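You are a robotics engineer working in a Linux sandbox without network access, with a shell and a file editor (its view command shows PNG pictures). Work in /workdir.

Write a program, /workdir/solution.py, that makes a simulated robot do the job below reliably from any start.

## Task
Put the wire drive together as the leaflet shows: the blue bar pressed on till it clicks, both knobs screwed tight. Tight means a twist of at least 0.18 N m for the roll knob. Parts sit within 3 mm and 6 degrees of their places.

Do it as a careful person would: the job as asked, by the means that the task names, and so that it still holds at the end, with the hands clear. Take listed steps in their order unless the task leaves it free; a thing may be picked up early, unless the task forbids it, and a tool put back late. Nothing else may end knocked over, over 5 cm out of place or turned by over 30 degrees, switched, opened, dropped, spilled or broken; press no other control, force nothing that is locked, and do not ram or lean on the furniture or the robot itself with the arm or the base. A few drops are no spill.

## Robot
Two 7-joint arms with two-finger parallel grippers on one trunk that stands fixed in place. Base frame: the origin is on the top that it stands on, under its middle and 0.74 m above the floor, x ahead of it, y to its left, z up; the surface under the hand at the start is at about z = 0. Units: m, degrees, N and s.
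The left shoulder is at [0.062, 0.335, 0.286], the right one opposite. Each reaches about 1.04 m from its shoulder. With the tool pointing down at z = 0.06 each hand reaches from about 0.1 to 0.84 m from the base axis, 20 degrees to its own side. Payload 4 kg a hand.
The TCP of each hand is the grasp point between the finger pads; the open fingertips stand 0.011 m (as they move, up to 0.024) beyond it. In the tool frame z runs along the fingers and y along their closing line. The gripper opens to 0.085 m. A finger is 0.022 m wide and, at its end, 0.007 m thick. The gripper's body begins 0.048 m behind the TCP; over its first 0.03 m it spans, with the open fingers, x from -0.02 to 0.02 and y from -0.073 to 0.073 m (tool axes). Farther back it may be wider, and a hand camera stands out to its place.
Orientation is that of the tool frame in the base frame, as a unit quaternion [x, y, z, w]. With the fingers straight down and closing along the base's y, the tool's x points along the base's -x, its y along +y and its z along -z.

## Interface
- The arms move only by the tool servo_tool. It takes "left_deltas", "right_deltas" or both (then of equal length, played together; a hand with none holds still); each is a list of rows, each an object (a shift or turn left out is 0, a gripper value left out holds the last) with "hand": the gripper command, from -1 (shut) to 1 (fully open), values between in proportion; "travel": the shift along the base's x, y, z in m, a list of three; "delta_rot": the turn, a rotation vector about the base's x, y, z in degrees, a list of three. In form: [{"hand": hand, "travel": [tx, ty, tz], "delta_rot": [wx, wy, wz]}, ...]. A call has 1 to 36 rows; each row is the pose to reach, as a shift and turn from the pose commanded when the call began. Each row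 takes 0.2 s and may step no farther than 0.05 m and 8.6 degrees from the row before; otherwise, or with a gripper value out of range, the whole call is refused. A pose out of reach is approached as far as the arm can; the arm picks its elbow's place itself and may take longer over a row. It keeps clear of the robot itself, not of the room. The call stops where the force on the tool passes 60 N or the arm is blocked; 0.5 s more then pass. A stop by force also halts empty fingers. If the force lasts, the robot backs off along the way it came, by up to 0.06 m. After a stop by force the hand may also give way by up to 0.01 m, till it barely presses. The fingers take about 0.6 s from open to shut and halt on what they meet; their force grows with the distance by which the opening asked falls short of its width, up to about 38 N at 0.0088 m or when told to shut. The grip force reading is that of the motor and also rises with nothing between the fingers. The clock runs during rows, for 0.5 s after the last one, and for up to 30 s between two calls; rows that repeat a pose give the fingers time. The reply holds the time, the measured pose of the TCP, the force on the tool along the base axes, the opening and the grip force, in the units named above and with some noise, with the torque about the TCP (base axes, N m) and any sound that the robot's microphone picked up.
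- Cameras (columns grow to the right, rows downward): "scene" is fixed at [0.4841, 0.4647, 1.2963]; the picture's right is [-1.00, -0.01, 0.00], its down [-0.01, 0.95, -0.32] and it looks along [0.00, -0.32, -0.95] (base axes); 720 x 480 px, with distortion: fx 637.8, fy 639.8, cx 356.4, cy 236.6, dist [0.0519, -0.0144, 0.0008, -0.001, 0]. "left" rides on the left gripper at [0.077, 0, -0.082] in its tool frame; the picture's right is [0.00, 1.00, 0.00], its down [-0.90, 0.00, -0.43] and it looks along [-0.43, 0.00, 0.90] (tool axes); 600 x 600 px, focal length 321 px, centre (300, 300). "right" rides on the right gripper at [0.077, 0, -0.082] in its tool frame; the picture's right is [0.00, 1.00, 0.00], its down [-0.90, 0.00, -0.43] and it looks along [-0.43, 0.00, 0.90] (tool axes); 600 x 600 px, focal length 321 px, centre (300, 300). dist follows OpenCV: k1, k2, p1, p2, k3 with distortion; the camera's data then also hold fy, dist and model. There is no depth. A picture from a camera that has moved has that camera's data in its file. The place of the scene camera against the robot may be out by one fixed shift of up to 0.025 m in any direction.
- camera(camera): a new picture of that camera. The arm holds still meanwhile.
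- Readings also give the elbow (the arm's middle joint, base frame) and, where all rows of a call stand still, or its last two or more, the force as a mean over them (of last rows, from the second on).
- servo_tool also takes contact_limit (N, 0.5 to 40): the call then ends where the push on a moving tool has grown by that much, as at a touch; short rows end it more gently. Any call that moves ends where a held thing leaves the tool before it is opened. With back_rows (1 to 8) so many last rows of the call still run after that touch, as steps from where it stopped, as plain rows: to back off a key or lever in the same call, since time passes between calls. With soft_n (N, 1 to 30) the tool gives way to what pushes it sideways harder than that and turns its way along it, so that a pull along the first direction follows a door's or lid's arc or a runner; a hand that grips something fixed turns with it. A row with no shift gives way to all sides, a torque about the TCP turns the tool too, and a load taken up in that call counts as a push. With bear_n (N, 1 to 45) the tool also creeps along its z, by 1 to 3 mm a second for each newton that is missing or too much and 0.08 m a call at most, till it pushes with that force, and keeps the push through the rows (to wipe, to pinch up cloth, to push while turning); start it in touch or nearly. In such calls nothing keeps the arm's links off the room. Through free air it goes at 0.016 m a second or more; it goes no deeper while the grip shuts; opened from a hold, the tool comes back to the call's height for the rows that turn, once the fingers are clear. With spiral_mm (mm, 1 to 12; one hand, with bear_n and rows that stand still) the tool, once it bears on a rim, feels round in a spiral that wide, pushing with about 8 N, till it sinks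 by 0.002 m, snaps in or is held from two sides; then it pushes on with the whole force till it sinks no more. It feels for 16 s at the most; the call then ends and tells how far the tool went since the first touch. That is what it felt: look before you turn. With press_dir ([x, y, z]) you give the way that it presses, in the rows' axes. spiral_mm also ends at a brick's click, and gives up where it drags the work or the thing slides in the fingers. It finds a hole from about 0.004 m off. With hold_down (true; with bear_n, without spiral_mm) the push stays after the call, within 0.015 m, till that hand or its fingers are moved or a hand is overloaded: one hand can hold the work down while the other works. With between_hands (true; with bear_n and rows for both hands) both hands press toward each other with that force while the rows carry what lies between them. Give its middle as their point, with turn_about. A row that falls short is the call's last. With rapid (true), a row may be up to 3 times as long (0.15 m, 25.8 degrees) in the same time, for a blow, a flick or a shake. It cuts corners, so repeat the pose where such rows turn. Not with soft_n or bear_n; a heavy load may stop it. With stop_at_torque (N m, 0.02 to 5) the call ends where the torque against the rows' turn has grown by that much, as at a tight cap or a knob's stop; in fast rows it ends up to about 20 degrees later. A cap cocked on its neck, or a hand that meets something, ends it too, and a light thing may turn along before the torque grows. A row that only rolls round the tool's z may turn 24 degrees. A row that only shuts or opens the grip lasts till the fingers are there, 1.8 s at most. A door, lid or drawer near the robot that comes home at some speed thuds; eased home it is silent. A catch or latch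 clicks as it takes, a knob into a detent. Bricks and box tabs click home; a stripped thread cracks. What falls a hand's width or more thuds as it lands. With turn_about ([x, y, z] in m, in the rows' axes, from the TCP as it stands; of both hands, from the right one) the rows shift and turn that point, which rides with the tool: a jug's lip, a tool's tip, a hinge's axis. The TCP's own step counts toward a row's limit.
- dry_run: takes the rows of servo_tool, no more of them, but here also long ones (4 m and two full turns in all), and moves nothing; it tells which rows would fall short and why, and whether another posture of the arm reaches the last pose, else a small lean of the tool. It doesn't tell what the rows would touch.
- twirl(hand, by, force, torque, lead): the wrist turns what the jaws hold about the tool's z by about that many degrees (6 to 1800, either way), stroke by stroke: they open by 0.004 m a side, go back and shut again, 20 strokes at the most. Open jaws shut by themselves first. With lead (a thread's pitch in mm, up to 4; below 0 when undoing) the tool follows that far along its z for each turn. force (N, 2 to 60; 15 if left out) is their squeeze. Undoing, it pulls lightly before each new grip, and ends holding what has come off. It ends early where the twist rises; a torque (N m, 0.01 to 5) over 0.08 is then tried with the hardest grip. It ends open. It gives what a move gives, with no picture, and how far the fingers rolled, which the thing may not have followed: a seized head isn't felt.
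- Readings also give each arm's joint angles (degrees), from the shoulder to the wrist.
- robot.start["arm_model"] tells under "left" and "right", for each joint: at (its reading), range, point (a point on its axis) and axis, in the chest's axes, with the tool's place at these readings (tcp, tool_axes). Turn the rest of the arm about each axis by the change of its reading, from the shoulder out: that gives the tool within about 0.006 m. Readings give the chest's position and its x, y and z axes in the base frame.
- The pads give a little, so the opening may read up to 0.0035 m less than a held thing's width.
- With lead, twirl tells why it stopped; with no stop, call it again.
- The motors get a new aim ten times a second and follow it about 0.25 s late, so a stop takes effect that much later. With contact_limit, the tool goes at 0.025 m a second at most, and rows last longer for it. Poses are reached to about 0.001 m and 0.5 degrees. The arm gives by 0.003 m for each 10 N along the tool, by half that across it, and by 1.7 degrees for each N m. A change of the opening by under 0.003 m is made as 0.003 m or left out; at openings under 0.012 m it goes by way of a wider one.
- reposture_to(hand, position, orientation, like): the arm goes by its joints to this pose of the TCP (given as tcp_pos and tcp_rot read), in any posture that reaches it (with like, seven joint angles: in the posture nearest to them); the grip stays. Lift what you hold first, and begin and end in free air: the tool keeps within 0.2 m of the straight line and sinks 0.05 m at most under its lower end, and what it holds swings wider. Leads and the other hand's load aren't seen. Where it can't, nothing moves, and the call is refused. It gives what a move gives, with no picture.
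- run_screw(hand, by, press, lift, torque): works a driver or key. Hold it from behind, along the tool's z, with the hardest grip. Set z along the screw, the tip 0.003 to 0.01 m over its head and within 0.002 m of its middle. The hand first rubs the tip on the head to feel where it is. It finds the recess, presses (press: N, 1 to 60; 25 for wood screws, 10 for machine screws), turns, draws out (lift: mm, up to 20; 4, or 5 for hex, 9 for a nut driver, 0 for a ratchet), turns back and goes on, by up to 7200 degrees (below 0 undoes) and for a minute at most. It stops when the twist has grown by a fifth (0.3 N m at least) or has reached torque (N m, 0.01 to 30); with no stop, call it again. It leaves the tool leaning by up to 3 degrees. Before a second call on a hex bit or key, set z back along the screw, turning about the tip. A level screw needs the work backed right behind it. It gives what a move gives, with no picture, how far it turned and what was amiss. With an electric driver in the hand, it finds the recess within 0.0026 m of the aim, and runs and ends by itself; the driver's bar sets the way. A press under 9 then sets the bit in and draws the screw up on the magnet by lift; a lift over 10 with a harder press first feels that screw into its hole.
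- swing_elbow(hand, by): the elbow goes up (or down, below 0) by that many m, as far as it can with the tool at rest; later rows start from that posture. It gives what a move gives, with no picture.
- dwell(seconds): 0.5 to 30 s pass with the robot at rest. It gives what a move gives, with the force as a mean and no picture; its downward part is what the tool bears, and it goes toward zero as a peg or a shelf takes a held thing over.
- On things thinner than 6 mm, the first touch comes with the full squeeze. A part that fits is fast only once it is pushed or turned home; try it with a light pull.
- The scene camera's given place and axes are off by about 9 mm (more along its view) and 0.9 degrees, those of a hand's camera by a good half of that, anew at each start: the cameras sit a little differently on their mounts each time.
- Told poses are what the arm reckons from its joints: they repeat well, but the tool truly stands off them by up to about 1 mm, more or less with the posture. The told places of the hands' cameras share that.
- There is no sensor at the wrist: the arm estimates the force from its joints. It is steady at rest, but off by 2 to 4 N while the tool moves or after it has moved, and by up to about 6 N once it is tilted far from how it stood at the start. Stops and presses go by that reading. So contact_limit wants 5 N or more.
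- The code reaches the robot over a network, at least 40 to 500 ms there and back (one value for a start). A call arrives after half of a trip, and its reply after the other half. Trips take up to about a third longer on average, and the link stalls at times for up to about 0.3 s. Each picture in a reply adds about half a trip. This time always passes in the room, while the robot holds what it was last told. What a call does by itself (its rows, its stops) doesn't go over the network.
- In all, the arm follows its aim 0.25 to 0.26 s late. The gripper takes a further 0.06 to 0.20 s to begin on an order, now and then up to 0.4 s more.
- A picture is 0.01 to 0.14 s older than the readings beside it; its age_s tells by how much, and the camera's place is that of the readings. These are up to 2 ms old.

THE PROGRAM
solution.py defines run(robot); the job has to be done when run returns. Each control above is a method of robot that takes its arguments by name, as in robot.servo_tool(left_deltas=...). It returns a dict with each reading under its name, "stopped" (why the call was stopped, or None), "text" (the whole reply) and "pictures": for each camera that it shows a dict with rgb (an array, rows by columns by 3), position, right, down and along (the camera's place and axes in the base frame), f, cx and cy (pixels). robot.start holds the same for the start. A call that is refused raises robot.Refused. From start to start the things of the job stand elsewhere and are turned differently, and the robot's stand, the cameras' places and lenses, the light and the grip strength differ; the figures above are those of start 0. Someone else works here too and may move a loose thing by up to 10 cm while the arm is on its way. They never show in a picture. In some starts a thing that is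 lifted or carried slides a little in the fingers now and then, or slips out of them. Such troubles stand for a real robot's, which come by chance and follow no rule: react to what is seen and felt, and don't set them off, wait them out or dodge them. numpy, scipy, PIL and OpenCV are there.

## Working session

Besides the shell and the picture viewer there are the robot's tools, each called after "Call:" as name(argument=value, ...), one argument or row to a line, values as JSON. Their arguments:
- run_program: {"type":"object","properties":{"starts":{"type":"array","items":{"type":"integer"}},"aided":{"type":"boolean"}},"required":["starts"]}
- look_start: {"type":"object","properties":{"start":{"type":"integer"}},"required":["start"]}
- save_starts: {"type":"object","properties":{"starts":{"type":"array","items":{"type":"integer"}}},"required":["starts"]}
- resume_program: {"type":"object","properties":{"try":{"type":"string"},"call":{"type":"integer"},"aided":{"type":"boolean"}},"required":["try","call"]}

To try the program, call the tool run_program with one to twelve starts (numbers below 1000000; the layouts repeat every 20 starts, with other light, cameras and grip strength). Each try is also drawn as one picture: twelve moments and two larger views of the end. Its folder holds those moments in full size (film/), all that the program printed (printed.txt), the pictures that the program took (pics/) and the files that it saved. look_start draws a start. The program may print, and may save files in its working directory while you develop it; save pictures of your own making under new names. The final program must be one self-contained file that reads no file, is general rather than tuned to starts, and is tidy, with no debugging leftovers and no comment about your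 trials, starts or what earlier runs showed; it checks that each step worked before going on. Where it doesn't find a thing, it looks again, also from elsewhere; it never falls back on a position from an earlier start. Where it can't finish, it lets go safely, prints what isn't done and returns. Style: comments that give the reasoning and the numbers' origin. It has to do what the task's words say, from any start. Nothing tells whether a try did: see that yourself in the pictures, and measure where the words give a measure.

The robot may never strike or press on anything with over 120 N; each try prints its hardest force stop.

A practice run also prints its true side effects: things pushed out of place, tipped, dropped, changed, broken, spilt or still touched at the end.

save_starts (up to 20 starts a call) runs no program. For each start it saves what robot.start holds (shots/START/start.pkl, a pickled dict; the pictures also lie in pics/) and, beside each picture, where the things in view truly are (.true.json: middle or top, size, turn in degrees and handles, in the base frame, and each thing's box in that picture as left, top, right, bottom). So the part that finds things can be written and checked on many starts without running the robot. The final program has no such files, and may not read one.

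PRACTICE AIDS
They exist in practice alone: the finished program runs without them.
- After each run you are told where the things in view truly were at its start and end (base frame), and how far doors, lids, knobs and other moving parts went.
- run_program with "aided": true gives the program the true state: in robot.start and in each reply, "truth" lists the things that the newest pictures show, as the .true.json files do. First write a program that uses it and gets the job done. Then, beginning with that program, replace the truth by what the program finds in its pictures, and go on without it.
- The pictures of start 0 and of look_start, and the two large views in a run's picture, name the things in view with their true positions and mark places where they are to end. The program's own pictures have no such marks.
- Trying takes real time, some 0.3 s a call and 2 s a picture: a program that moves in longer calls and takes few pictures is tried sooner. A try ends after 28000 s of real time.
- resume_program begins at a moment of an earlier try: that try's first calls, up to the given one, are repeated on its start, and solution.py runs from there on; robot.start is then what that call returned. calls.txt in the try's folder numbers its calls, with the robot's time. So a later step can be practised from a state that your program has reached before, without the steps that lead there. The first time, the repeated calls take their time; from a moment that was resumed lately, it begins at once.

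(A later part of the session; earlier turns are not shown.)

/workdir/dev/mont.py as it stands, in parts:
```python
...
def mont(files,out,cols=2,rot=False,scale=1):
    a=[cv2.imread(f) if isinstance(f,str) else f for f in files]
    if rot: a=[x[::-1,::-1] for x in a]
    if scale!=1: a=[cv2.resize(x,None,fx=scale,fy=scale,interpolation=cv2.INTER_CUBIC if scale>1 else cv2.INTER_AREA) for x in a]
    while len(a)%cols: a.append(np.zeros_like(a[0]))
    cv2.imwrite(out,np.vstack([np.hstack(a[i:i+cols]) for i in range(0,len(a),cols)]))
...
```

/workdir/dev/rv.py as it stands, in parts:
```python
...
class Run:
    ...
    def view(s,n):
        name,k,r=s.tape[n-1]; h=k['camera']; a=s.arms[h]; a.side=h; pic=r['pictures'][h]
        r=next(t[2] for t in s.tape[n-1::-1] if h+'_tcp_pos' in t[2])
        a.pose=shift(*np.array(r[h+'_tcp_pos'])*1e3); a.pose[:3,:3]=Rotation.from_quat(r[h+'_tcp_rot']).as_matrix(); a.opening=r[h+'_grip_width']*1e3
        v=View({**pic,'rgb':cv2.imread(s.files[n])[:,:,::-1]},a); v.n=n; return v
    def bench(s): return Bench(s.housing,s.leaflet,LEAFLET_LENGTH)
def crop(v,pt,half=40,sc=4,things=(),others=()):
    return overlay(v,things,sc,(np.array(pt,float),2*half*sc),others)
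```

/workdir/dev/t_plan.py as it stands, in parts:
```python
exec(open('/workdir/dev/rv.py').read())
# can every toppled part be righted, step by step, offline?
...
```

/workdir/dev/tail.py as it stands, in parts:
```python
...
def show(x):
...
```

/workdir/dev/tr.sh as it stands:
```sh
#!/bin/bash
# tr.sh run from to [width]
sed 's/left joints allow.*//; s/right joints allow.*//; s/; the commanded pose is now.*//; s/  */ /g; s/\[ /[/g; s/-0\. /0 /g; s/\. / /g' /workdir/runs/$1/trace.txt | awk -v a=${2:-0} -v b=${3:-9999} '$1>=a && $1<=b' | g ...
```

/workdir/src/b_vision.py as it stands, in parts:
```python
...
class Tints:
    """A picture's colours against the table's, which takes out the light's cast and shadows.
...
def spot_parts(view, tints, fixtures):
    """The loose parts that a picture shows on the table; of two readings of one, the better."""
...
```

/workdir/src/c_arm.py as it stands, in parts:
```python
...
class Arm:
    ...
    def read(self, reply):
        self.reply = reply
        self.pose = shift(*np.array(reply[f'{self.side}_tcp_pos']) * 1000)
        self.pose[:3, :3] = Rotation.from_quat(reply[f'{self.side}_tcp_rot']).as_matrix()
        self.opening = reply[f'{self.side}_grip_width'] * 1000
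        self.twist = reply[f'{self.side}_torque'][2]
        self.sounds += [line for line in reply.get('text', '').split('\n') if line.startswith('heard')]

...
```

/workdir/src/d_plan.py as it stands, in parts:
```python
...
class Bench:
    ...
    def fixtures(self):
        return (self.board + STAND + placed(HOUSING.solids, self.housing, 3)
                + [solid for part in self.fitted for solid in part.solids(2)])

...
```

Call:
run_program(
  starts=[1,2,3,5],
)

```text
start 1: the program ran to its end; ended at 983 s after 402 calls; force stops 0; side effects: none; picture: runs/019_start1/film.png
truly, at the start (base frame, m): drive roll middle [0.693, -0.054, 0.006], turned -162.0 degrees; pressure roll middle [0.35, -0.093, 0.006], turned 158.0 degrees; drive roll middle [0.278, -0.075, 0.006], turned 16.0 degrees; pressure roll middle [0.485, 0.152, 0.006], turned -42.0 degrees; wire guide middle [0.792, -0.008, 0.013], turned 88.0 degrees; roll knob middle [0.701, 0.027, 0.016], turned -88.0 degrees; roll knob middle [0.461, -0.063, 0.016], turned 86.0 degrees; keeper bar middle [0.176, 0.058, 0.008], turned 126.0 degrees; leaflet middle [0.611, -0.256, 0.133], turned 171.0 degrees
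truly, at the end (base frame, m): drive roll middle [0.496, 0.069, 0.067], turned -180.0 degrees; pressure roll middle [0.564, 0.034, 0.067], turned 164.0 degrees; drive roll middle [0.564, 0.069, 0.067], turned 1.0 degrees; pressure roll middle [0.496, 0.034, 0.067], turned -50.0 degrees; wire guide middle [0.53, 0.05, 0.071], turned 0.0 degrees; roll knob middle [0.466, -0.026, 0.016], turned -115.0 degrees; roll knob middle [0.466, -0.056, 0.016], turned 80.0 degrees; keeper bar middle [0.53, 0.034, 0.082], turned -180.0 degrees; leaflet middle [0.611, -0.256, 0.133], turned 171.0 degrees
Not done: the roll knob could not be fitted
402 calls, 1154 s; ['the wire guide slipped out', 'the fingers missed the drive roll', 'the drive roll is not where it was', 'the drive roll slipped out', 'the pressure roll is not where it was', 'the keeper bar slipped out', 'the roll knob slipped out', 'no way to take the roll knob was found', 'the fingers missed the roll knob', 'the roll knob is not where it was', 'Unfinished the roll knob could not be fitted']

start 2: the program ran to its end; ended at 641 s after 365 calls; force stops 0; side effects: none; picture: runs/019_start2/film.png
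truly, at the start (base frame, m): drive roll middle [0.453, 0.261, 0.006], turned 3.0 degrees; pressure roll middle [0.387, 0.21, 0.006], turned 148.0 degrees; drive roll middle [0.283, 0.066, 0.006], turned 130.0 degrees; pressure roll middle [0.508, -0.076, 0.006], turned 44.0 degrees; wire guide middle [0.671, -0.016, 0.013], turned -108.0 degrees; roll knob middle [0.614, 0.039, 0.016], turned 156.0 degrees; roll knob middle [0.387, -0.105, 0.016], turned -101.0 degrees; keeper bar middle [0.175, -0.089, 0.008], turned -80.0 degrees; leaflet middle [0.454, -0.271, 0.133], turned -178.0 degrees
truly, at the end (base frame, m): drive roll middle [0.514, 0.069, 0.067], turned -90.0 degrees; pressure roll middle [0.446, 0.034, 0.067], turned 142.0 degrees; drive roll middle [0.446, 0.069, 0.067], turned 90.0 degrees; pressure roll middle [0.514, 0.034, 0.067], turned 11.0 degrees; wire guide middle [0.48, 0.05, 0.071], turned 0.0 degrees; roll knob middle [0.572, -0.001, 0.016], turned 147.0 degrees; roll knob middle [0.514, 0.069, 0.095], turned -52.0 degrees; keeper bar middle [0.48, 0.034, 0.082], turned 0.0 degrees; leaflet middle [0.454, -0.271, 0.133], turned -178.0 degrees
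Not done: the roll knob could not be fitted
365 calls, 641 s; ['the wire guide slipped out', 'the drive roll is not where it was', 'the keeper bar slipped out', 'the roll knob is not where it was', 'the roll knob slipped out', 'the fingers missed the roll knob', 'Unfinished the roll knob could not be fitted']

start 3: the program ran to its end; ended at 295 s after 218 calls; force stops 0; side effects: none; picture: runs/019_start3/film.png
truly, at the start (base frame, m): drive roll middle [0.769, -0.016, 0.006], turned -126.0 degrees; pressure roll middle [0.388, -0.121, 0.006], turned -38.0 degrees; drive roll middle [0.418, -0.057, 0.006], turned -139.0 degrees; pressure roll middle [0.665, -0.004, 0.006], turned -24.0 degrees; wire guide middle [0.618, 0.169, 0.013], turned 60.0 degrees; roll knob middle [0.708, 0.087, 0.016], turned 16.0 degrees; roll knob middle [0.54, -0.109, 0.016], turned 33.0 degrees; keeper bar middle [0.268, 0.137, 0.008], turned -10.0 degrees; leaflet middle [0.536, -0.309, 0.133], turned 172.0 degrees
truly, at the end (base frame, m): drive roll middle [0.769, -0.016, 0.006], turned -126.0 degrees; pressure roll middle [0.388, -0.121, 0.006], turned -38.0 degrees; drive roll middle [0.418, -0.057, 0.006], turned -139.0 degrees; pressure roll middle [0.665, -0.004, 0.006], turned -24.0 degrees; wire guide middle [0.525, 0.06, 0.006], turned -74.0 degrees; roll knob middle [0.708, 0.087, 0.016], turned 16.0 degrees; roll knob middle [0.54, -0.109, 0.016], turned 33.0 degrees; keeper bar middle [0.268, 0.137, 0.008], turned -10.0 degrees; leaflet middle [0.536, -0.309, 0.133], turned 172.0 degrees
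Not done: the wire guide could not be fitted
218 calls, 341 s; ['the wire guide slipped out', 'the wire guide is not where it was', 'Unfinished the wire guide could not be fitted']

start 5: the program ran to its end; ended at 503 s after 285 calls; force stops 0; side effects: none; picture: runs/019_start5/film.png
truly, at the start (base frame, m): drive roll middle [0.234, 0.148, 0.006], turned 132.0 degrees; pressure roll middle [0.082, 0.028, 0.006], turned -144.0 degrees; drive roll middle [0.416, -0.18, 0.006], turned 154.0 degrees; pressure roll middle [0.185, -0.099, 0.006], turned -76.0 degrees; wire guide middle [0.319, 0.063, 0.013], turned 173.0 degrees; roll knob middle [0.151, -0.144, 0.016], turned -150.0 degrees; roll knob middle [0.396, -0.098, 0.016], turned -38.0 degrees; keeper bar middle [0.289, -0.314, 0.008], turned -92.0 degrees; leaflet middle [0.492, 0.155, 0.133], turned -47.0 degrees
truly, at the end (base frame, m): drive roll middle [0.224, -0.039, 0.067], turned 45.0 degrees; pressure roll middle [0.297, -0.062, 0.067], turned -132.0 degrees; drive roll middle [0.272, -0.087, 0.067], turned 134.0 degrees; pressure roll middle [0.248, -0.014, 0.067], turned -18.0 degrees; wire guide middle [0.262, -0.049, 0.071], turned 135.0 degrees; roll knob middle [0.151, -0.144, 0.016], turned -150.0 degrees; roll knob middle [0.396, -0.098, 0.016], turned -38.0 degrees; keeper bar middle [0.278, 0.077, 0.008], turned -114.0 degrees; leaflet middle [0.492, 0.155, 0.133], turned -47.0 degrees
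Not done: the keeper bar could not be fitted
285 calls, 524 s; ['the wire guide slipped out', 'the fingers missed the drive roll', 'the keeper bar slipped out', 'the keeper bar is not where it was', 'Unfinished the keeper bar could not be fitted']
```

```bash
cd /workdir && cat > dev/key.sh <<'EOF'
#!/bin/bash
dev/tr.sh $1 ${2:-0} ${3:-9999} ${4:-140} | grep -E "!!|DROPPED|^ *[0-9]+ (take|approach|install)|height_over|follow-> False|tighten|grasp-> None|Traceback|Error" | sed 's/ q7.*Tz[-0-9.]*//; s/Setback //'
EOF
chmod +x dev/key.sh; dev/key.sh 019_start3 | head -12; echo; dev/key.sh 019_start5 | sed -n '/install keeper/,$p' | head -14; echo;  dev/key.sh 019_start2 | sed -n '/install roll knob/,$p' | head -40; echo; dev/key.sh 019_start1 | sed -n '/install roll knob/,$p' | head -30
```

```text
 34 install wire guide P[530.2 0.8 71 0 0 0 ] 
 34 approach <wire guide P[618.1 169.6 13 0 0 63.2] d0.8> 
 41 take <wire guide P[617.8 169.9 13 0 0 60.7] d1.5> G(T[617.8 169.9 33 0 0 60.7] w12 direct) 
 47 DROPPED T[548.6 55.7 114.7 0.1 0.1 -179.7]
 47 !! the wire guide slipped out
 51 approach <wire guide P[524.5 60.3 5.9 61.2 80.6 80.6] d0.7> 
 54 !! the wire guide is not where it was
 67 approach <wire guide P[525.1 59.9 5.9 -60 -82.1 82.1] d0.6> 
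 70 !! the wire guide is not where it was
 83 approach <wire guide P[525.3 60 5.9 -60.5 -81.4 81.4] d0.6> 
 86 !! the wire guide is not where it was
 99 approach <wire guide P[525.1 60.1 5.9 -60.5 -81.5 81.5] d0.6> 

182 install keeper bar P[272.8 -38.5 81.8 0 0 135.1] 
182 approach <keeper bar P[289.8 -314 7.8 0 0 88 ] d0.5> 
186 take <keeper bar P[288.5 -321.8 7.8 0 0 87.9] d0.9> G(T[288.7 -315.3 30.3 -30 1.1 -92.1] w16 stage) 
195 approach <keeper bar P[250.4 149.8 7.8 0 0 99.9] d1.0> 
198 take <keeper bar P[249.3 157.4 7.8 0 0 100.1] d1.5> G(T[245.4 179.1 27.1 0 0 -79.9] w16 direct) 
204 DROPPED T[251.4 77.9 132.1 -0.2 0 -62.4]
204 !! the keeper bar slipped out
207 approach <keeper bar P[278.9 76.8 8 78.5 52.4 52.4] d1.0> 
211 !! the keeper bar is not where it was
215 approach <keeper bar P[278.6 76.8 8 78.9 51.5 51.5] d1.3> 
218 !! the keeper bar is not where it was
222 approach <keeper bar P[278.8 76.9 7.9 78.9 51.5 51.5] d1.3> 
225 !! the keeper bar is not where it was
229 approach <keeper bar P[278.8 77.2 8 78.9 51.4 51.4] d1.3> 

188 install roll knob P[513.5 67.9 88.5 0 0 -0.1] 
188 approach <roll knob P[612.9 37.4 15.5 0 0 0 ] d1.5> 
192 !! the roll knob is not where it was
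196 approach <roll knob P[613.5 38 15.5 0 0 0 ] d1.2> 
199 !! the roll knob is not where it was
203 approach <roll knob P[613.4 37.8 15.5 0 0 0 ] d1.1> 
206 !! the roll knob is not where it was
210 approach <roll knob P[613.8 38 15.5 0 0 0 ] d1.1> 
213 !! the roll knob is not where it was
217 approach <roll knob P[386.5 -105.9 15.5 0 0 0 ] d1.2> 
220 take <roll knob P[386.6 -105.7 15.5 0 0 0 ] d1.3> G(T[386.6 -105.7 43 0 0 180 ] w27 direct) 
226 DROPPED T[413.6 -68.4 148.2 0.1 0 160.7]
226 !! the roll knob slipped out
229 approach <roll knob P[405.7 -81.4 15.5 0 0 0 ] d1.2> 
233 take <roll knob P[405.8 -81.5 15.5 0 0 0 ] d1.3> G(T[405.8 -81.5 43 0 0 150 ] w27 direct) 
244 height_over-> 5.93  
244 install roll knob P[445.5 68.1 88.5 0 0 -0.1] 
247 approach <roll knob P[612.6 37.2 15.5 0 0 0 ] d0.7> 
251 take <roll knob P[612.8 37.7 15.5 0 0 0 ] d1.3> G(T[612.8 37.7 43 0 0 50 ] w27 direct) 
254 !! the fingers missed the roll knob
258 approach <roll knob P[571.3 -2.1 15.5 0 0 0 ] d1.5> 
261 !! the roll knob is not where it was
268 approach <roll knob P[572 -2 15.5 0 0 0 ] d1.2> 
271 !! the roll knob is not where it was
278 approach <roll knob P[572 -1.8 15.5 0 0 0 ] d1.2> 
281 !! the roll knob is not where it was
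288 approach <roll knob P[571.9 -2.2 15.5 0 0 0 ] d1.2> 
291 !! the roll knob is not where it was
298 approach <roll knob P[571.9 -2 15.5 0 0 0 ] d1.2> 
301 !! the roll knob is not where it was
308 approach <roll knob P[572 -1.9 15.5 0 0 -0.1] d1.2> 
311 !! the roll knob is not where it was
318 approach <roll knob P[572.2 -1.7 15.5 0 0 0 ] d1.2> 
321 !! the roll knob is not where it was
328 approach <roll knob P[571.9 -2 15.5 0 0 0 ] d1.2> 
331 !! the roll knob is not where it was
338 approach <roll knob P[572 -1.7 15.5 0 0 0 ] d1.2> 
341 !! the roll knob is not where it was
348 approach <roll knob P[572 -1.7 15.5 0 0 0 ] d1.2> 
351 !! the roll knob is not where it was

282 install roll knob P[564.2 69 88.5 0 0 -0.3] 
282 approach <roll knob P[460.3 -62.5 15.5 0 0 0 ] d1.3> 
286 take <roll knob P[460.7 -62.7 15.5 0 0 0 ] d1.2> G(T[460.7 -62.7 43 0 0 180 ] w27 direct) 
292 DROPPED T[495.4 -19.3 148.4 -0.2 0.1 173.5]
292 !! the roll knob slipped out
295 approach <roll knob P[701.3 27.2 15.5 0 0 0 ] d1.3> 
299 take <roll knob P[701 27.5 15.5 0 0 0 ] d1.3> G(T[696 27.5 37 0 0 180 ] w27 stage) 
308 approach <roll knob P[350.4 -100.1 15.5 0 0 0 ] d1.3> 
311 take <roll knob P[350.6 -99.9 15.5 0 0 0 ] d1.3> G(T[350.6 -99.9 43 0 0 180 ] w27 direct) 
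316 follow-> False t572 T[413.7 14.9 134 0 0 173.1] stopped in row 9 (left hand): the held thing left 
316 !! the roll knob slipped out
319 approach <roll knob T[465.4 -26.5 15.5 0 0 1.1] d1.2> 
319 grasp-> None  (17s cpu)
322 grasp-> None  (17s cpu)
322 !! no way to take the roll knob was found
326 approach <roll knob T[465.5 -26 15.5 0 0 -0.5] d1.1> 
326 grasp-> None  (20s cpu)
329 grasp-> None  (19s cpu)
329 !! no way to take the roll knob was found
333 approach <roll knob T[465.5 -25.9 15.5 0 0 -0.2] d1.0> 
333 grasp-> None  (18s cpu)
339 take <roll knob P[465.7 -55.3 15.5 0 0 0 ] d0.7> G(T[465.7 -55.3 43 0 0 180 ] w27 direct) 
340 follow-> False t695 T[465.2 -56.3 53.8 0 0 179.8] stopped in row 16 (left hand): the force on th
340 !! the fingers missed the roll knob
344 approach <roll knob T[465.9 -26 15.5 0 0 0 ] d0.9> 
344 grasp-> None  (17s cpu)
347 grasp-> None  (17s cpu)
347 !! no way to take the roll knob was found
351 approach <roll knob T[465.8 -25.7 15.5 0 0 0.4] d0.9> 
351 grasp-> None  (18s cpu)
```

```bash
cd /workdir && cat > dev/show.py <<'EOF'
exec(open('/workdir/dev/rv.py').read())
# show.py half sc cols run:n:x,y,z ...
T=[]; R={}; half,sc,cols=map(int,sys.argv[1:4])
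for a in sys.argv[4:]:
    d,ns,pt=a.split(':'); r=R.setdefault(d,None) or Run(d); R[d]=r
    for n in map(int,ns.split(',')):
        n=min(k for k in r.files if k>=n); v=r.view(n); fix=r.bench().fixtures(); P=spot_parts(v,Tints(v,fix),fix)
        im=crop(v,[float(x) for x in pt.split(',')],half,sc,[(p.kind,p.pose) for p in P]); cv2.putText(im,f'{d} {n}',(3,14),0,.45,(0,255,255)); T.append(im)
mont(T,'/workdir/pics/t.png',cols)
EOF
python3 dev/show.py 100 2 4 019_start3:50,54:525,60,6 019_start5:207,211:278,77,8 019_start2:192,196,261,264:590,20,15 019_start1:319,322,339,343:466,-40,15
```

```text
(no output)
```

View /workdir/pics/t.png

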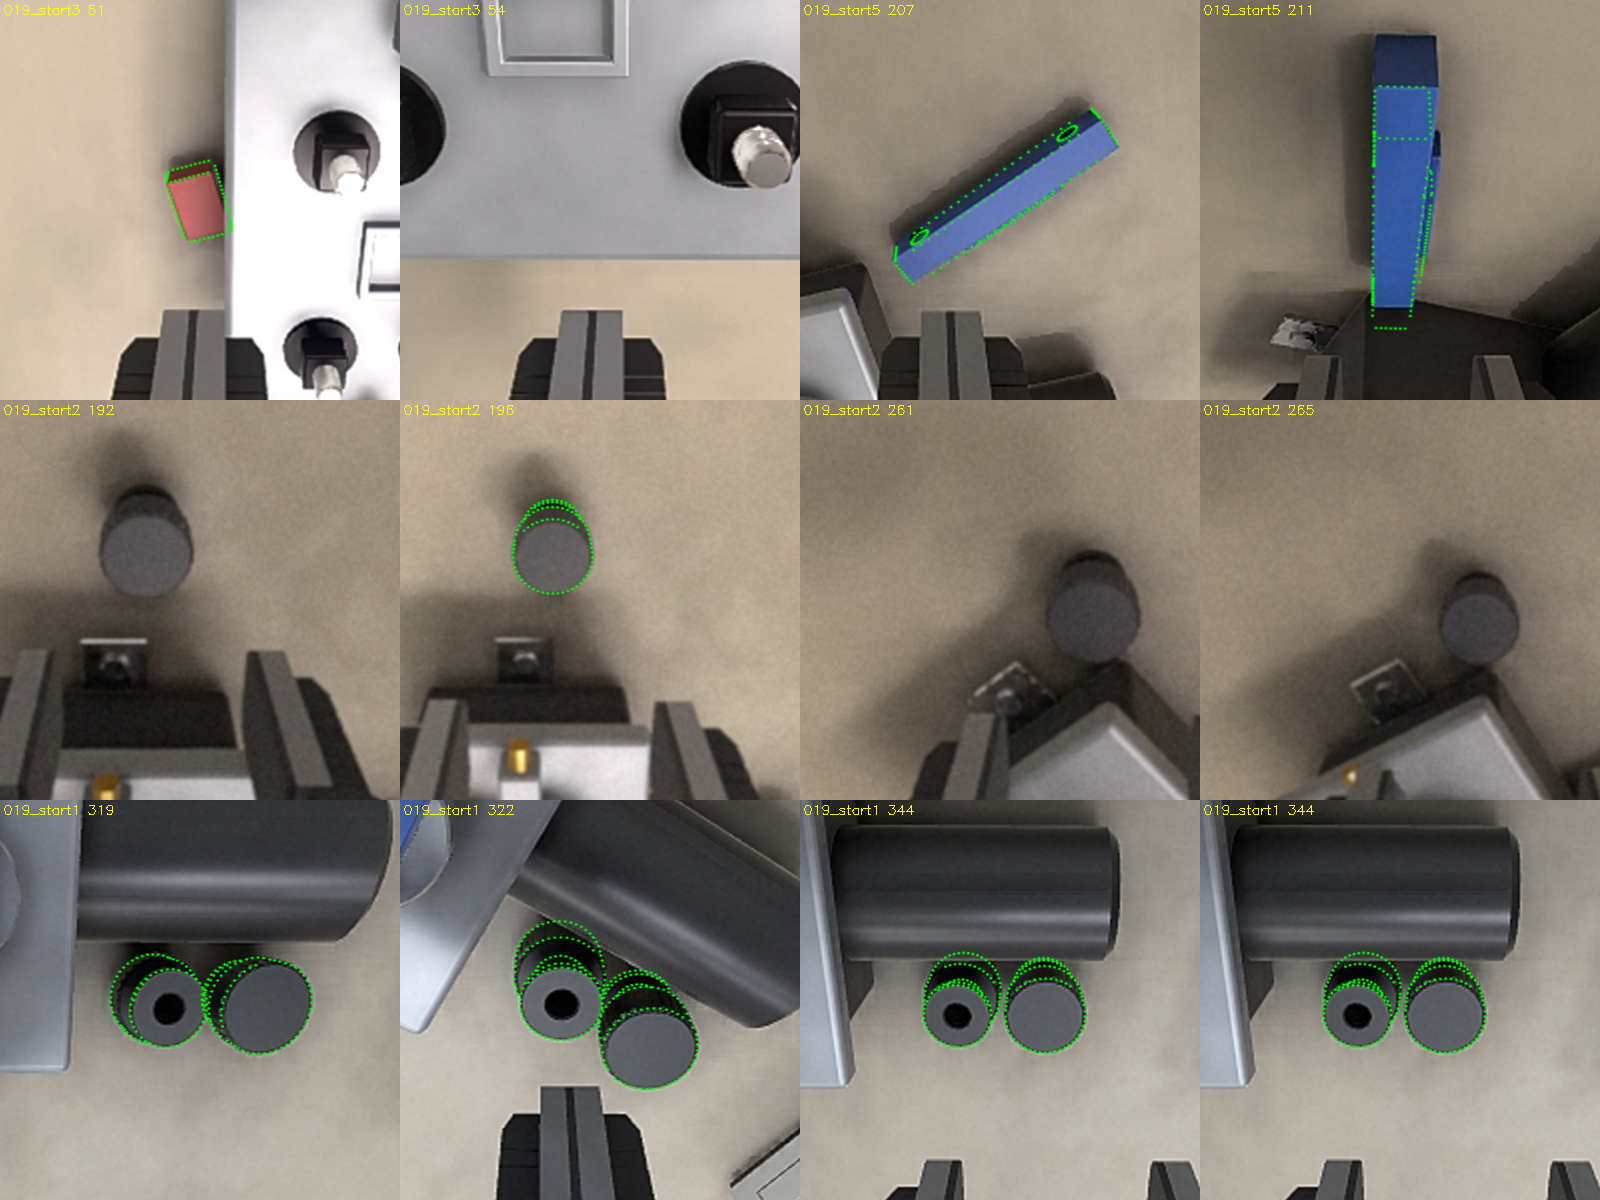

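```bash
cd /workdir && wc -l src/*.py && cat build.sh && cat src/a_geometry.py
```

```text
  363 src/a_geometry.py
  425 src/b_vision.py
  133 src/c_arm.py
  260 src/d_plan.py
  392 src/e_job.py
 1573 total
#!/bin/bash
# build.sh final | build.sh [flag=value,...]
cd /workdir
if [ "$1" = final ]; then cat src/[a-z]_*.py > solution.py
else (cat src/[a-z]_*.py; sed "s/DEVFLAGS/$1/" dev/tail.py) > solution.py; fi
python3 -c "import ast;ast.parse(open('solution.py').read())" && wc -l solution.py
"""Put the wire drive together as its leaflet shows.

Both hand cameras survey the table for the leaflet and the drive's housing. The hand on the
leaflet's open side then does the work and the other one is parked. Its camera is calibrated
on the housing, and every part is measured on the table, again in the fingers, and once more
in its place. Parts that lie too far out, too close to something, or on their side are first
stood on a free spot.

Lengths are in mm and angles in degrees; only the calls to the robot use metres. A pose is a
4 x 4 matrix. Sizes of things and of the hand were measured in hand-camera pictures.
"""
import functools
import itertools
from collections import namedtuple

import cv2
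import numpy as np
from numpy.linalg import inv, norm
from scipy.optimize import least_squares
from scipy.spatial.transform import Rotation

UP = np.array([0.0, 0.0, 1.0])
FULLY_OPEN = 85.0  # the gripper


class Setback(Exception):
    """One attempt failed; the step may be tried again."""


class Unfinished(Exception):
    """The job cannot be finished."""


# ---------------------------------------------------------------------------- geometry

def shift(x=0.0, y=0.0, z=0.0):
    pose = np.eye(4)
    pose[:3, 3] = x, y, z
    return pose


def turn(x=0.0, y=0.0, z=0.0):
    """The turn given by a rotation vector."""
    pose = np.eye(4)
    pose[:3, :3] = Rotation.from_rotvec([x, y, z], degrees=True).as_matrix()
    return pose


def nudge(values):
    return shift(*values[:3]) @ turn(*values[3:6])


def turn_of(pose):
    return Rotation.from_matrix(pose[:3, :3]).as_rotvec(degrees=True)


def yaw_of(pose):
    return np.degrees(np.arctan2(pose[1, 0], pose[0, 0]))


def apply(pose, points):
    return points @ pose[:3, :3].T + pose[:3, 3]


def unit(vector):
    return vector / np.maximum(norm(vector, axis=-1, keepdims=True), 1e-9)


def angle_between(a, b):
    return np.degrees(np.arctan2(norm(np.cross(a, b)), a @ b))


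def apart(a, b):
    """Distance between the origins of two poses."""
    return norm(a[:3, 3] - b[:3, 3])


def circle(count):
    angles = np.linspace(0, 2 * np.pi, count, endpoint=False)
    return np.c_[np.cos(angles), np.sin(angles), np.zeros(count)]


class Solid:
    """A box, or a drum round its own z axis."""

    def __init__(self, pose, half, is_round=False):
        self.pose, self.half, self.is_round = pose, np.array(half, float), is_round

    def moved(self, pose):
        return Solid(pose @ self.pose, self.half, self.is_round)

    def grown(self, margin):
        return Solid(self.pose, self.half + margin, self.is_round)

    def local(self, points):
        return (points - self.pose[:3, 3]) @ self.pose[:3, :3]

    def distance(self, points):
        """Distance of points from the surface, negative inside."""
        local = self.local(points)
        over = np.abs(local) - self.half
        if self.is_round:
            over = np.c_[np.hypot(local[:, 0], local[:, 1]) - self.half[0], over[:, 2]]
        return norm(np.maximum(over, 0), axis=1) + np.minimum(over.max(1), 0)

    def hides(self, points, eye):
        """Which lines of sight from the eye to the points pass through the solid."""
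        start = self.local(eye)
        way = self.local(points) - start + 1e-9
        low, high = (-self.half - start) / way, (self.half - start) / way
        enter, leave = np.minimum(low, high), np.maximum(low, high)
        if self.is_round:
            square = (way[:, :2] ** 2).sum(1)
            middle = -(way[:, :2] @ start[:2]) / square
            outside = (start[:2] @ start[:2] - self.half[0] ** 2) / square
            chord = np.sqrt(np.maximum(middle ** 2 - outside, 0))
            enter[:, :2], leave[:, :2] = (middle - chord)[:, None], (middle + chord)[:, None]
        enter, leave = enter.max(1), leave.min(1)
        return (enter < leave) & (enter < 1) & (leave > 0)

    def corners(self):
        if self.is_round:
            signs = np.vstack([circle(24) + UP, circle(24) - UP])
        else:
            signs = np.array(list(itertools.product((-1, 1), repeat=3)))
        return apply(self.pose, signs * self.half)

    def skin(self, step):
        """Points on the surface, no more than about `step` apart."""
        ticks = [np.linspace(-1, 1, int(np.ceil(2 * half / step)) + 1) for half in self.half]
        grid = np.stack(np.meshgrid(*ticks), -1).reshape(-1, 3)
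        grid = grid[np.abs(grid).max(1) == 1]
        if self.is_round:
            grid[:, :2] = unit(grid[:, :2]) * np.abs(grid[:, :2]).max(1, keepdims=True)
        return apply(self.pose, grid * self.half)

    def rims(self):
        """Points along the edges, the edges' directions and the two faces' normals (own axes)."""
        if self.is_round:
            out = np.tile(circle(int(3 * self.half[0]) + 8), (2, 1))
            ends = np.repeat([UP, -UP], len(out) // 2, axis=0)
            return (out + ends) * self.half, np.cross(UP, out), out, ends
        rows = []
        for axis, one, two in itertools.product(range(3), (-1, 1), (-1, 1)):
            along, first, second = np.roll(np.eye(3), -axis, axis=0) * [[1], [one], [two]]
            for share in np.linspace(-0.8, 0.8, int(min(self.half[axis], 20)) + 1):
                rows.append([(share * along + first + second) * self.half, along, first, second])
        return np.array(rows).transpose(1, 0, 2)

    def edges(self, eye, creases):
        """Points and directions of the outline, and of the creases between two seen faces."""
        eye = self.local(eye)
        points, along, first, second = self.rims()
        sight = unit(eye - points)
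        one, two = (first * sight).sum(1), (second * sight).sum(1)
        # A face seen nearly edge-on puts its crease too close to the outline to tell apart.
        shown = (one * two < 0) | (creases & (np.minimum(one, two) > 0.2))
        points, along = points[shown], along[shown]
        if self.is_round and np.hypot(*eye[:2]) > 2 * self.half[0] and self.half[2] > 3:
            share = self.half[0] / np.hypot(*eye[:2])
            toward = unit(eye * [1, 1, 0])
            for side, level in itertools.product((-1, 1), (-0.6, 0, 0.6)):
                out = share * toward + side * np.sqrt(1 - share ** 2) * np.cross(UP, toward)
                points = np.vstack([points, (out + level * UP) * self.half])
                along = np.vstack([along, UP])
        return apply(self.pose, points), along @ self.pose[:3, :3].T

    def mouths(self):
        """Points and directions of the two rims, for a solid that stands for a hole."""
        points, along, _, _ = self.rims()
        level = along[:, 2] == 0
        return apply(self.pose, points[level]), along[level] @ self.pose[:3, :3].T


def box(x0, x1, y0, y1, z0, z1):
    low, high = np.minimum([x0, y0, z0], [x1, y1, z1]), np.maximum([x0, y0, z0], [x1, y1, z1])
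    return Solid(shift(*(low + high) / 2), (high - low) / 2)


def block(length, width, z0, z1, x=0.0, y=0.0):
    return box(x - length / 2, x + length / 2, y - width / 2, y + width / 2, z0, z1)


def drum(radius, z0, z1, x=0.0, y=0.0):
    return Solid(shift(x, y, (z0 + z1) / 2), (radius, radius, (z1 - z0) / 2), True)


def rod(radius, start, end):
    way = np.subtract(end, start)
    axis = unit(np.cross(UP, way)) * angle_between(UP, way)
    pose = shift(*np.add(start, end) / 2) @ turn(*axis)
    return Solid(pose, (radius, radius, norm(way) / 2), True)


def placed(solids, pose, margin=0.0):
    return [solid.moved(pose).grown(margin) for solid in solids]


def hidden_by(solids, points, eye):
    hidden = np.zeros(len(points), bool)
    for solid in solids:
        hidden |= solid.hides(points, eye)
    return hidden


# ---------------------------------------------------------------------------- the things

class Shape:
    """Solids, the holes through them, and which of them show as edges in a picture."""

    def __init__(self, solids, holes=(), traced=None):
        self.solids, self.holes, self.traced = solids, holes, traced

    def edges(self, eye):
        pieces = [solid.edges(eye, creases=not self.traced) for solid in self.traced or self.solids]
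        pieces += [hole.mouths() for hole in self.holes]
        points, along = (np.vstack(column) for column in zip(*pieces))
        shown = ~hidden_by([solid.grown(-0.3) for solid in self.solids], points, eye)
        return points[shown], along[shown]


# The housing's frame: origin on the table under the guide's socket, x along the wire, y away
# from the motor. Its place is measured on the four black collars and the socket's mouth.
SHAFTS, PINS = [(34, 19.1), (-34, 19.1)], [(34, -15.5), (-34, -15.5)]
PIN_TOP = 80.5
COLLARS = ([drum(11.9, 58, 61, *at) for at in SHAFTS] + [drum(8.9, 58, 61, *at) for at in PINS])
HOUSING = Shape(
    [box(-76, 76, -44, 47, 0, 58), block(196, 26, 0, 6), block(25, 18.5, 58, 62.2),
     rod(21, (-25, -125, 28), (-25, -40, 28)), *COLLARS]
    + [solid for at in SHAFTS for solid in (block(12.6, 12.6, 61, 71, *at), drum(4, 71, PIN_TOP, *at))]
    + [solid for at in PINS for solid in (drum(5.6, 61, 73.5, *at), drum(3.4, 73.5, PIN_TOP, *at))]
    + [solid for side in (-1, 1) for solid in (block(14, 14, 58, 73, 69 * side),
                                               rod(3, (52 * side, 0, 67), (85 * side, 0, 67)))],
    holes=[block(19.2, 13.1, 58, 62.2)], traced=COLLARS)

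# The leaflet is an A3 board, 265 high, that leans back by 30 degrees on a foot. Its frame:
# origin in the middle of the board's lower edge, x along that edge, y to the back.
LEAFLET_LENGTH, LEAFLET_LEAN = 420, 30


def leaflet_solids(pose, length):
    """Board and foot, grown by the 8 mm to which their place is known."""
    return placed([box(-length / 2, length / 2, 0, 6, 0, 306).moved(turn(x=-LEAFLET_LEAN)),
                   box(-length / 2, length / 2, 0, 195, 0, 4)], pose, 8)


# The board's face, and the frame that is printed 8 mm inside its edge.
BOARD = Shape(placed([block(LEAFLET_LENGTH - 2 * inset, 0.1, inset, 306 - inset) for inset in (0, 8)],
                     turn(x=-LEAFLET_LEAN)))

# The robot's own post with its clamp and pole, and the feet of the arms.
STAND = [drum(52, 0, 72), box(-75, 66, -33, 33, 70, 97), drum(45, 97, 400, -55),
         drum(50, 0, 300, 60, 335), drum(50, 0, 300, 60, -335)]


class Kind(Shape):
    """A kind of part. Its frame has its origin in the middle of the part, z up.

    The solids and holes are given from its underside, and as pictures show them: chamfers
    set their edges in a little. `period` is the turn after which it looks and fits the same,
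    0 if it is round. `topples` are the other ways in which it can lie. Of its `seats` on the
    housing it first meets something `entry` higher up, and drops by itself to `drop` above.
    To put it there the fingertips hold it `tips` above its underside, at one of the `offsets`
    from its middle; to move or right it, the pads close on a point `waist` above its underside.
    """

    def __init__(self, name, height, solids, holes, period, topples, seats, entry, drop,
                 tips, offsets, waist):
        centred = shift(z=-height / 2)
        super().__init__(placed(solids, centred), placed(holes, centred))
        self.name, self.height, self.period = name, height, period
        self.seats = [shift(x, y, z + height / 2) for x, y, z in seats]
        self.entry, self.drop = entry, drop
        self.tips, self.offsets, self.waist = tips - height / 2, offsets, waist - height / 2
        self.is_round = solids[0].is_round
        self.skin = np.vstack([solid.skin(4) for solid in self.solids])
        self.corners = np.vstack([solid.corners() for solid in self.solids])
        self.corners[:, 2] *= height / np.ptp(self.corners[:, 2])
        self.rests = [self.resting(pose) for pose in [np.eye(4), *topples]]
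        # A round part on its side may also be rolled by any angle.
        self.lyings = np.array([rest @ turn(z=spin) for rest in self.rests
                                for spin in range(0, 360, 10 if self.is_round and abs(rest[2, 2]) < 0.9 else 360)])
        # The lines along which the pads can close squarely, and the part's width there.
        lines = np.vstack([circle(36 if self.is_round else 4), UP, -UP])
        widths = np.ptp(self.corners @ lines.T, axis=0)
        self.pinches = [(line, width) for line, width in zip(lines, widths) if width < FULLY_OPEN]

    def resting(self, pose):
        """The same pose, raised or lowered till the part touches the table."""
        return shift(z=-apply(pose, self.corners)[:, 2].min()) @ pose

    def quarter_turns(self, pose):
        """How often the hand must turn the part about a level closing line to right it.

        The bar is too long to be pinched by its ends, so from its side it goes on end first.
        """
        if pose[2, 2] > 0.9:
            return 0
        return 2 if pose[2, 2] < -0.9 or self is BAR and abs(pose[2, 1]) > 0.9 else 1


ANY_FACE = [turn(x=90), turn(x=-90), turn(y=90), turn(y=-90), turn(x=180)]
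GUIDE = Kind('wire guide', 26, [block(17.7, 11.8, 0.1, 25.9)], [], 180, ANY_FACE,
             [(0, 0, 58)], entry=4.2, drop=0, tips=9, offsets=[0], waist=19)
DRIVE = Kind('drive roll', 12, [drum(18, 0.1, 11.9)], [block(13.9, 13.9, 0.1, 11.9)], 90, [turn(y=90)],
             [(*at, 61) for at in SHAFTS], entry=10, drop=0, tips=3.5, offsets=[0, -4, 4], waist=19)
PRESSURE = Kind('pressure roll', 12, [drum(15, 0.45, 11.55)], [drum(6.2, 0.45, 11.55)], 0, [turn(y=90)],
                [(*at, 61) for at in PINS], entry=12.5, drop=0, tips=3.5, offsets=[0, -5, 5], waist=19)
BAR = Kind('keeper bar', 15.5, [block(92, 15.9, 0.3, 12.7), block(43.3, 7.9, 12.7, 15.1)],
           [drum(4, 0.3, 12.7, x) for x in (-34, 34)], 180, ANY_FACE,
           [(0, -15.5, 74)], entry=6.5, drop=2.5, tips=3, offsets=[0, -22, 22], waist=19)
KNOB = Kind('roll knob', 31, [drum(11.3, 0.5, 3.3), drum(7.7, 3.3, 16.9), drum(13.5, 16.9, 30.5)], [], 0,
            [turn(y=86), turn(y=-86), turn(y=180)],
            [(*at, 73) for at in SHAFTS], entry=7.5, drop=7.5, tips=19, offsets=[0], waist=24)
KINDS = [GUIDE, DRIVE, PRESSURE, BAR, KNOB]  # the leaflet's order
BUSH = np.array([9.0, 0.0, -4.0])  # the brass bush on the guide's narrow faces, nearer its underside


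class Part:
    def __init__(self, kind, pose):
        self.kind, self.pose = kind, pose
        self.trust = 0.0  # up to 1.5 for a close picture that shows all its edges

    def solids(self, margin=0.0):
        return placed(self.kind.solids, self.pose, margin)

    def is_upright(self):
        return self.pose[2, 2] > 0.95

    def overlaps(self, other):
        """Whether the two lie so much in one place that they must be one thing."""
        points = apply(other.pose, other.kind.skin)
        return apart(self.pose, other.pose) < 12 or min(solid.distance(points).min() for solid in self.solids()) < -3


# ---------------------------------------------------------------------------- the hand

DOWN = turn(y=180)  # the tool pointing down, closing along y, its camera toward -x
PAD_HALF_WIDTH = 11.0
CAMERA = np.array([77.0, 0.0, -82.0])


def fingertip(opening):
    """How far the fingertips stand beyond the TCP; they swing on links 57 mm long."""
    return min(np.sqrt(57.1 ** 2 - (opening / 2 - 4.9) ** 2) - 32, 24.0)


def finger_solids(opening, tip=None):
    """Pads, their backings, inner links, heels and outer links, in the tool's frame."""
    tip, half, solids = tip or fingertip(opening), opening / 2, []
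    heel = np.array([0, half + 25.7, tip - 51])
    knee = np.array([0, 60, heel[2] - np.sqrt(47.7 ** 2 - (60 - heel[1]) ** 2)])
    for side in (-1, 1):
        solids += [box(-x, x, side * half, side * (half + thick), tip - back, tip - front)
                   for x, thick, back, front in ((PAD_HALF_WIDTH, 7.5, 38, 0), (7.5, 14.5, 46, 6.5),
                                                 (19.5, 15, 80, 39), (14, 33, 58, 44))]
        solids.append(rod(9, heel * [1, side, 1], knee * [1, side, 1]))
    return solids


# The links' cranks, the body, its front, the box on its back, the camera, and the wrist's plate.
PALM = [block(24, 134, -100, -62), drum(44, -310, -95), block(40, 80, -100, -48),
        box(-58, -30, -19, 19, -123, -82), box(40, 101, -17, 17, -140, -80), box(0, 86, -46, 46, -176, -139)]
```

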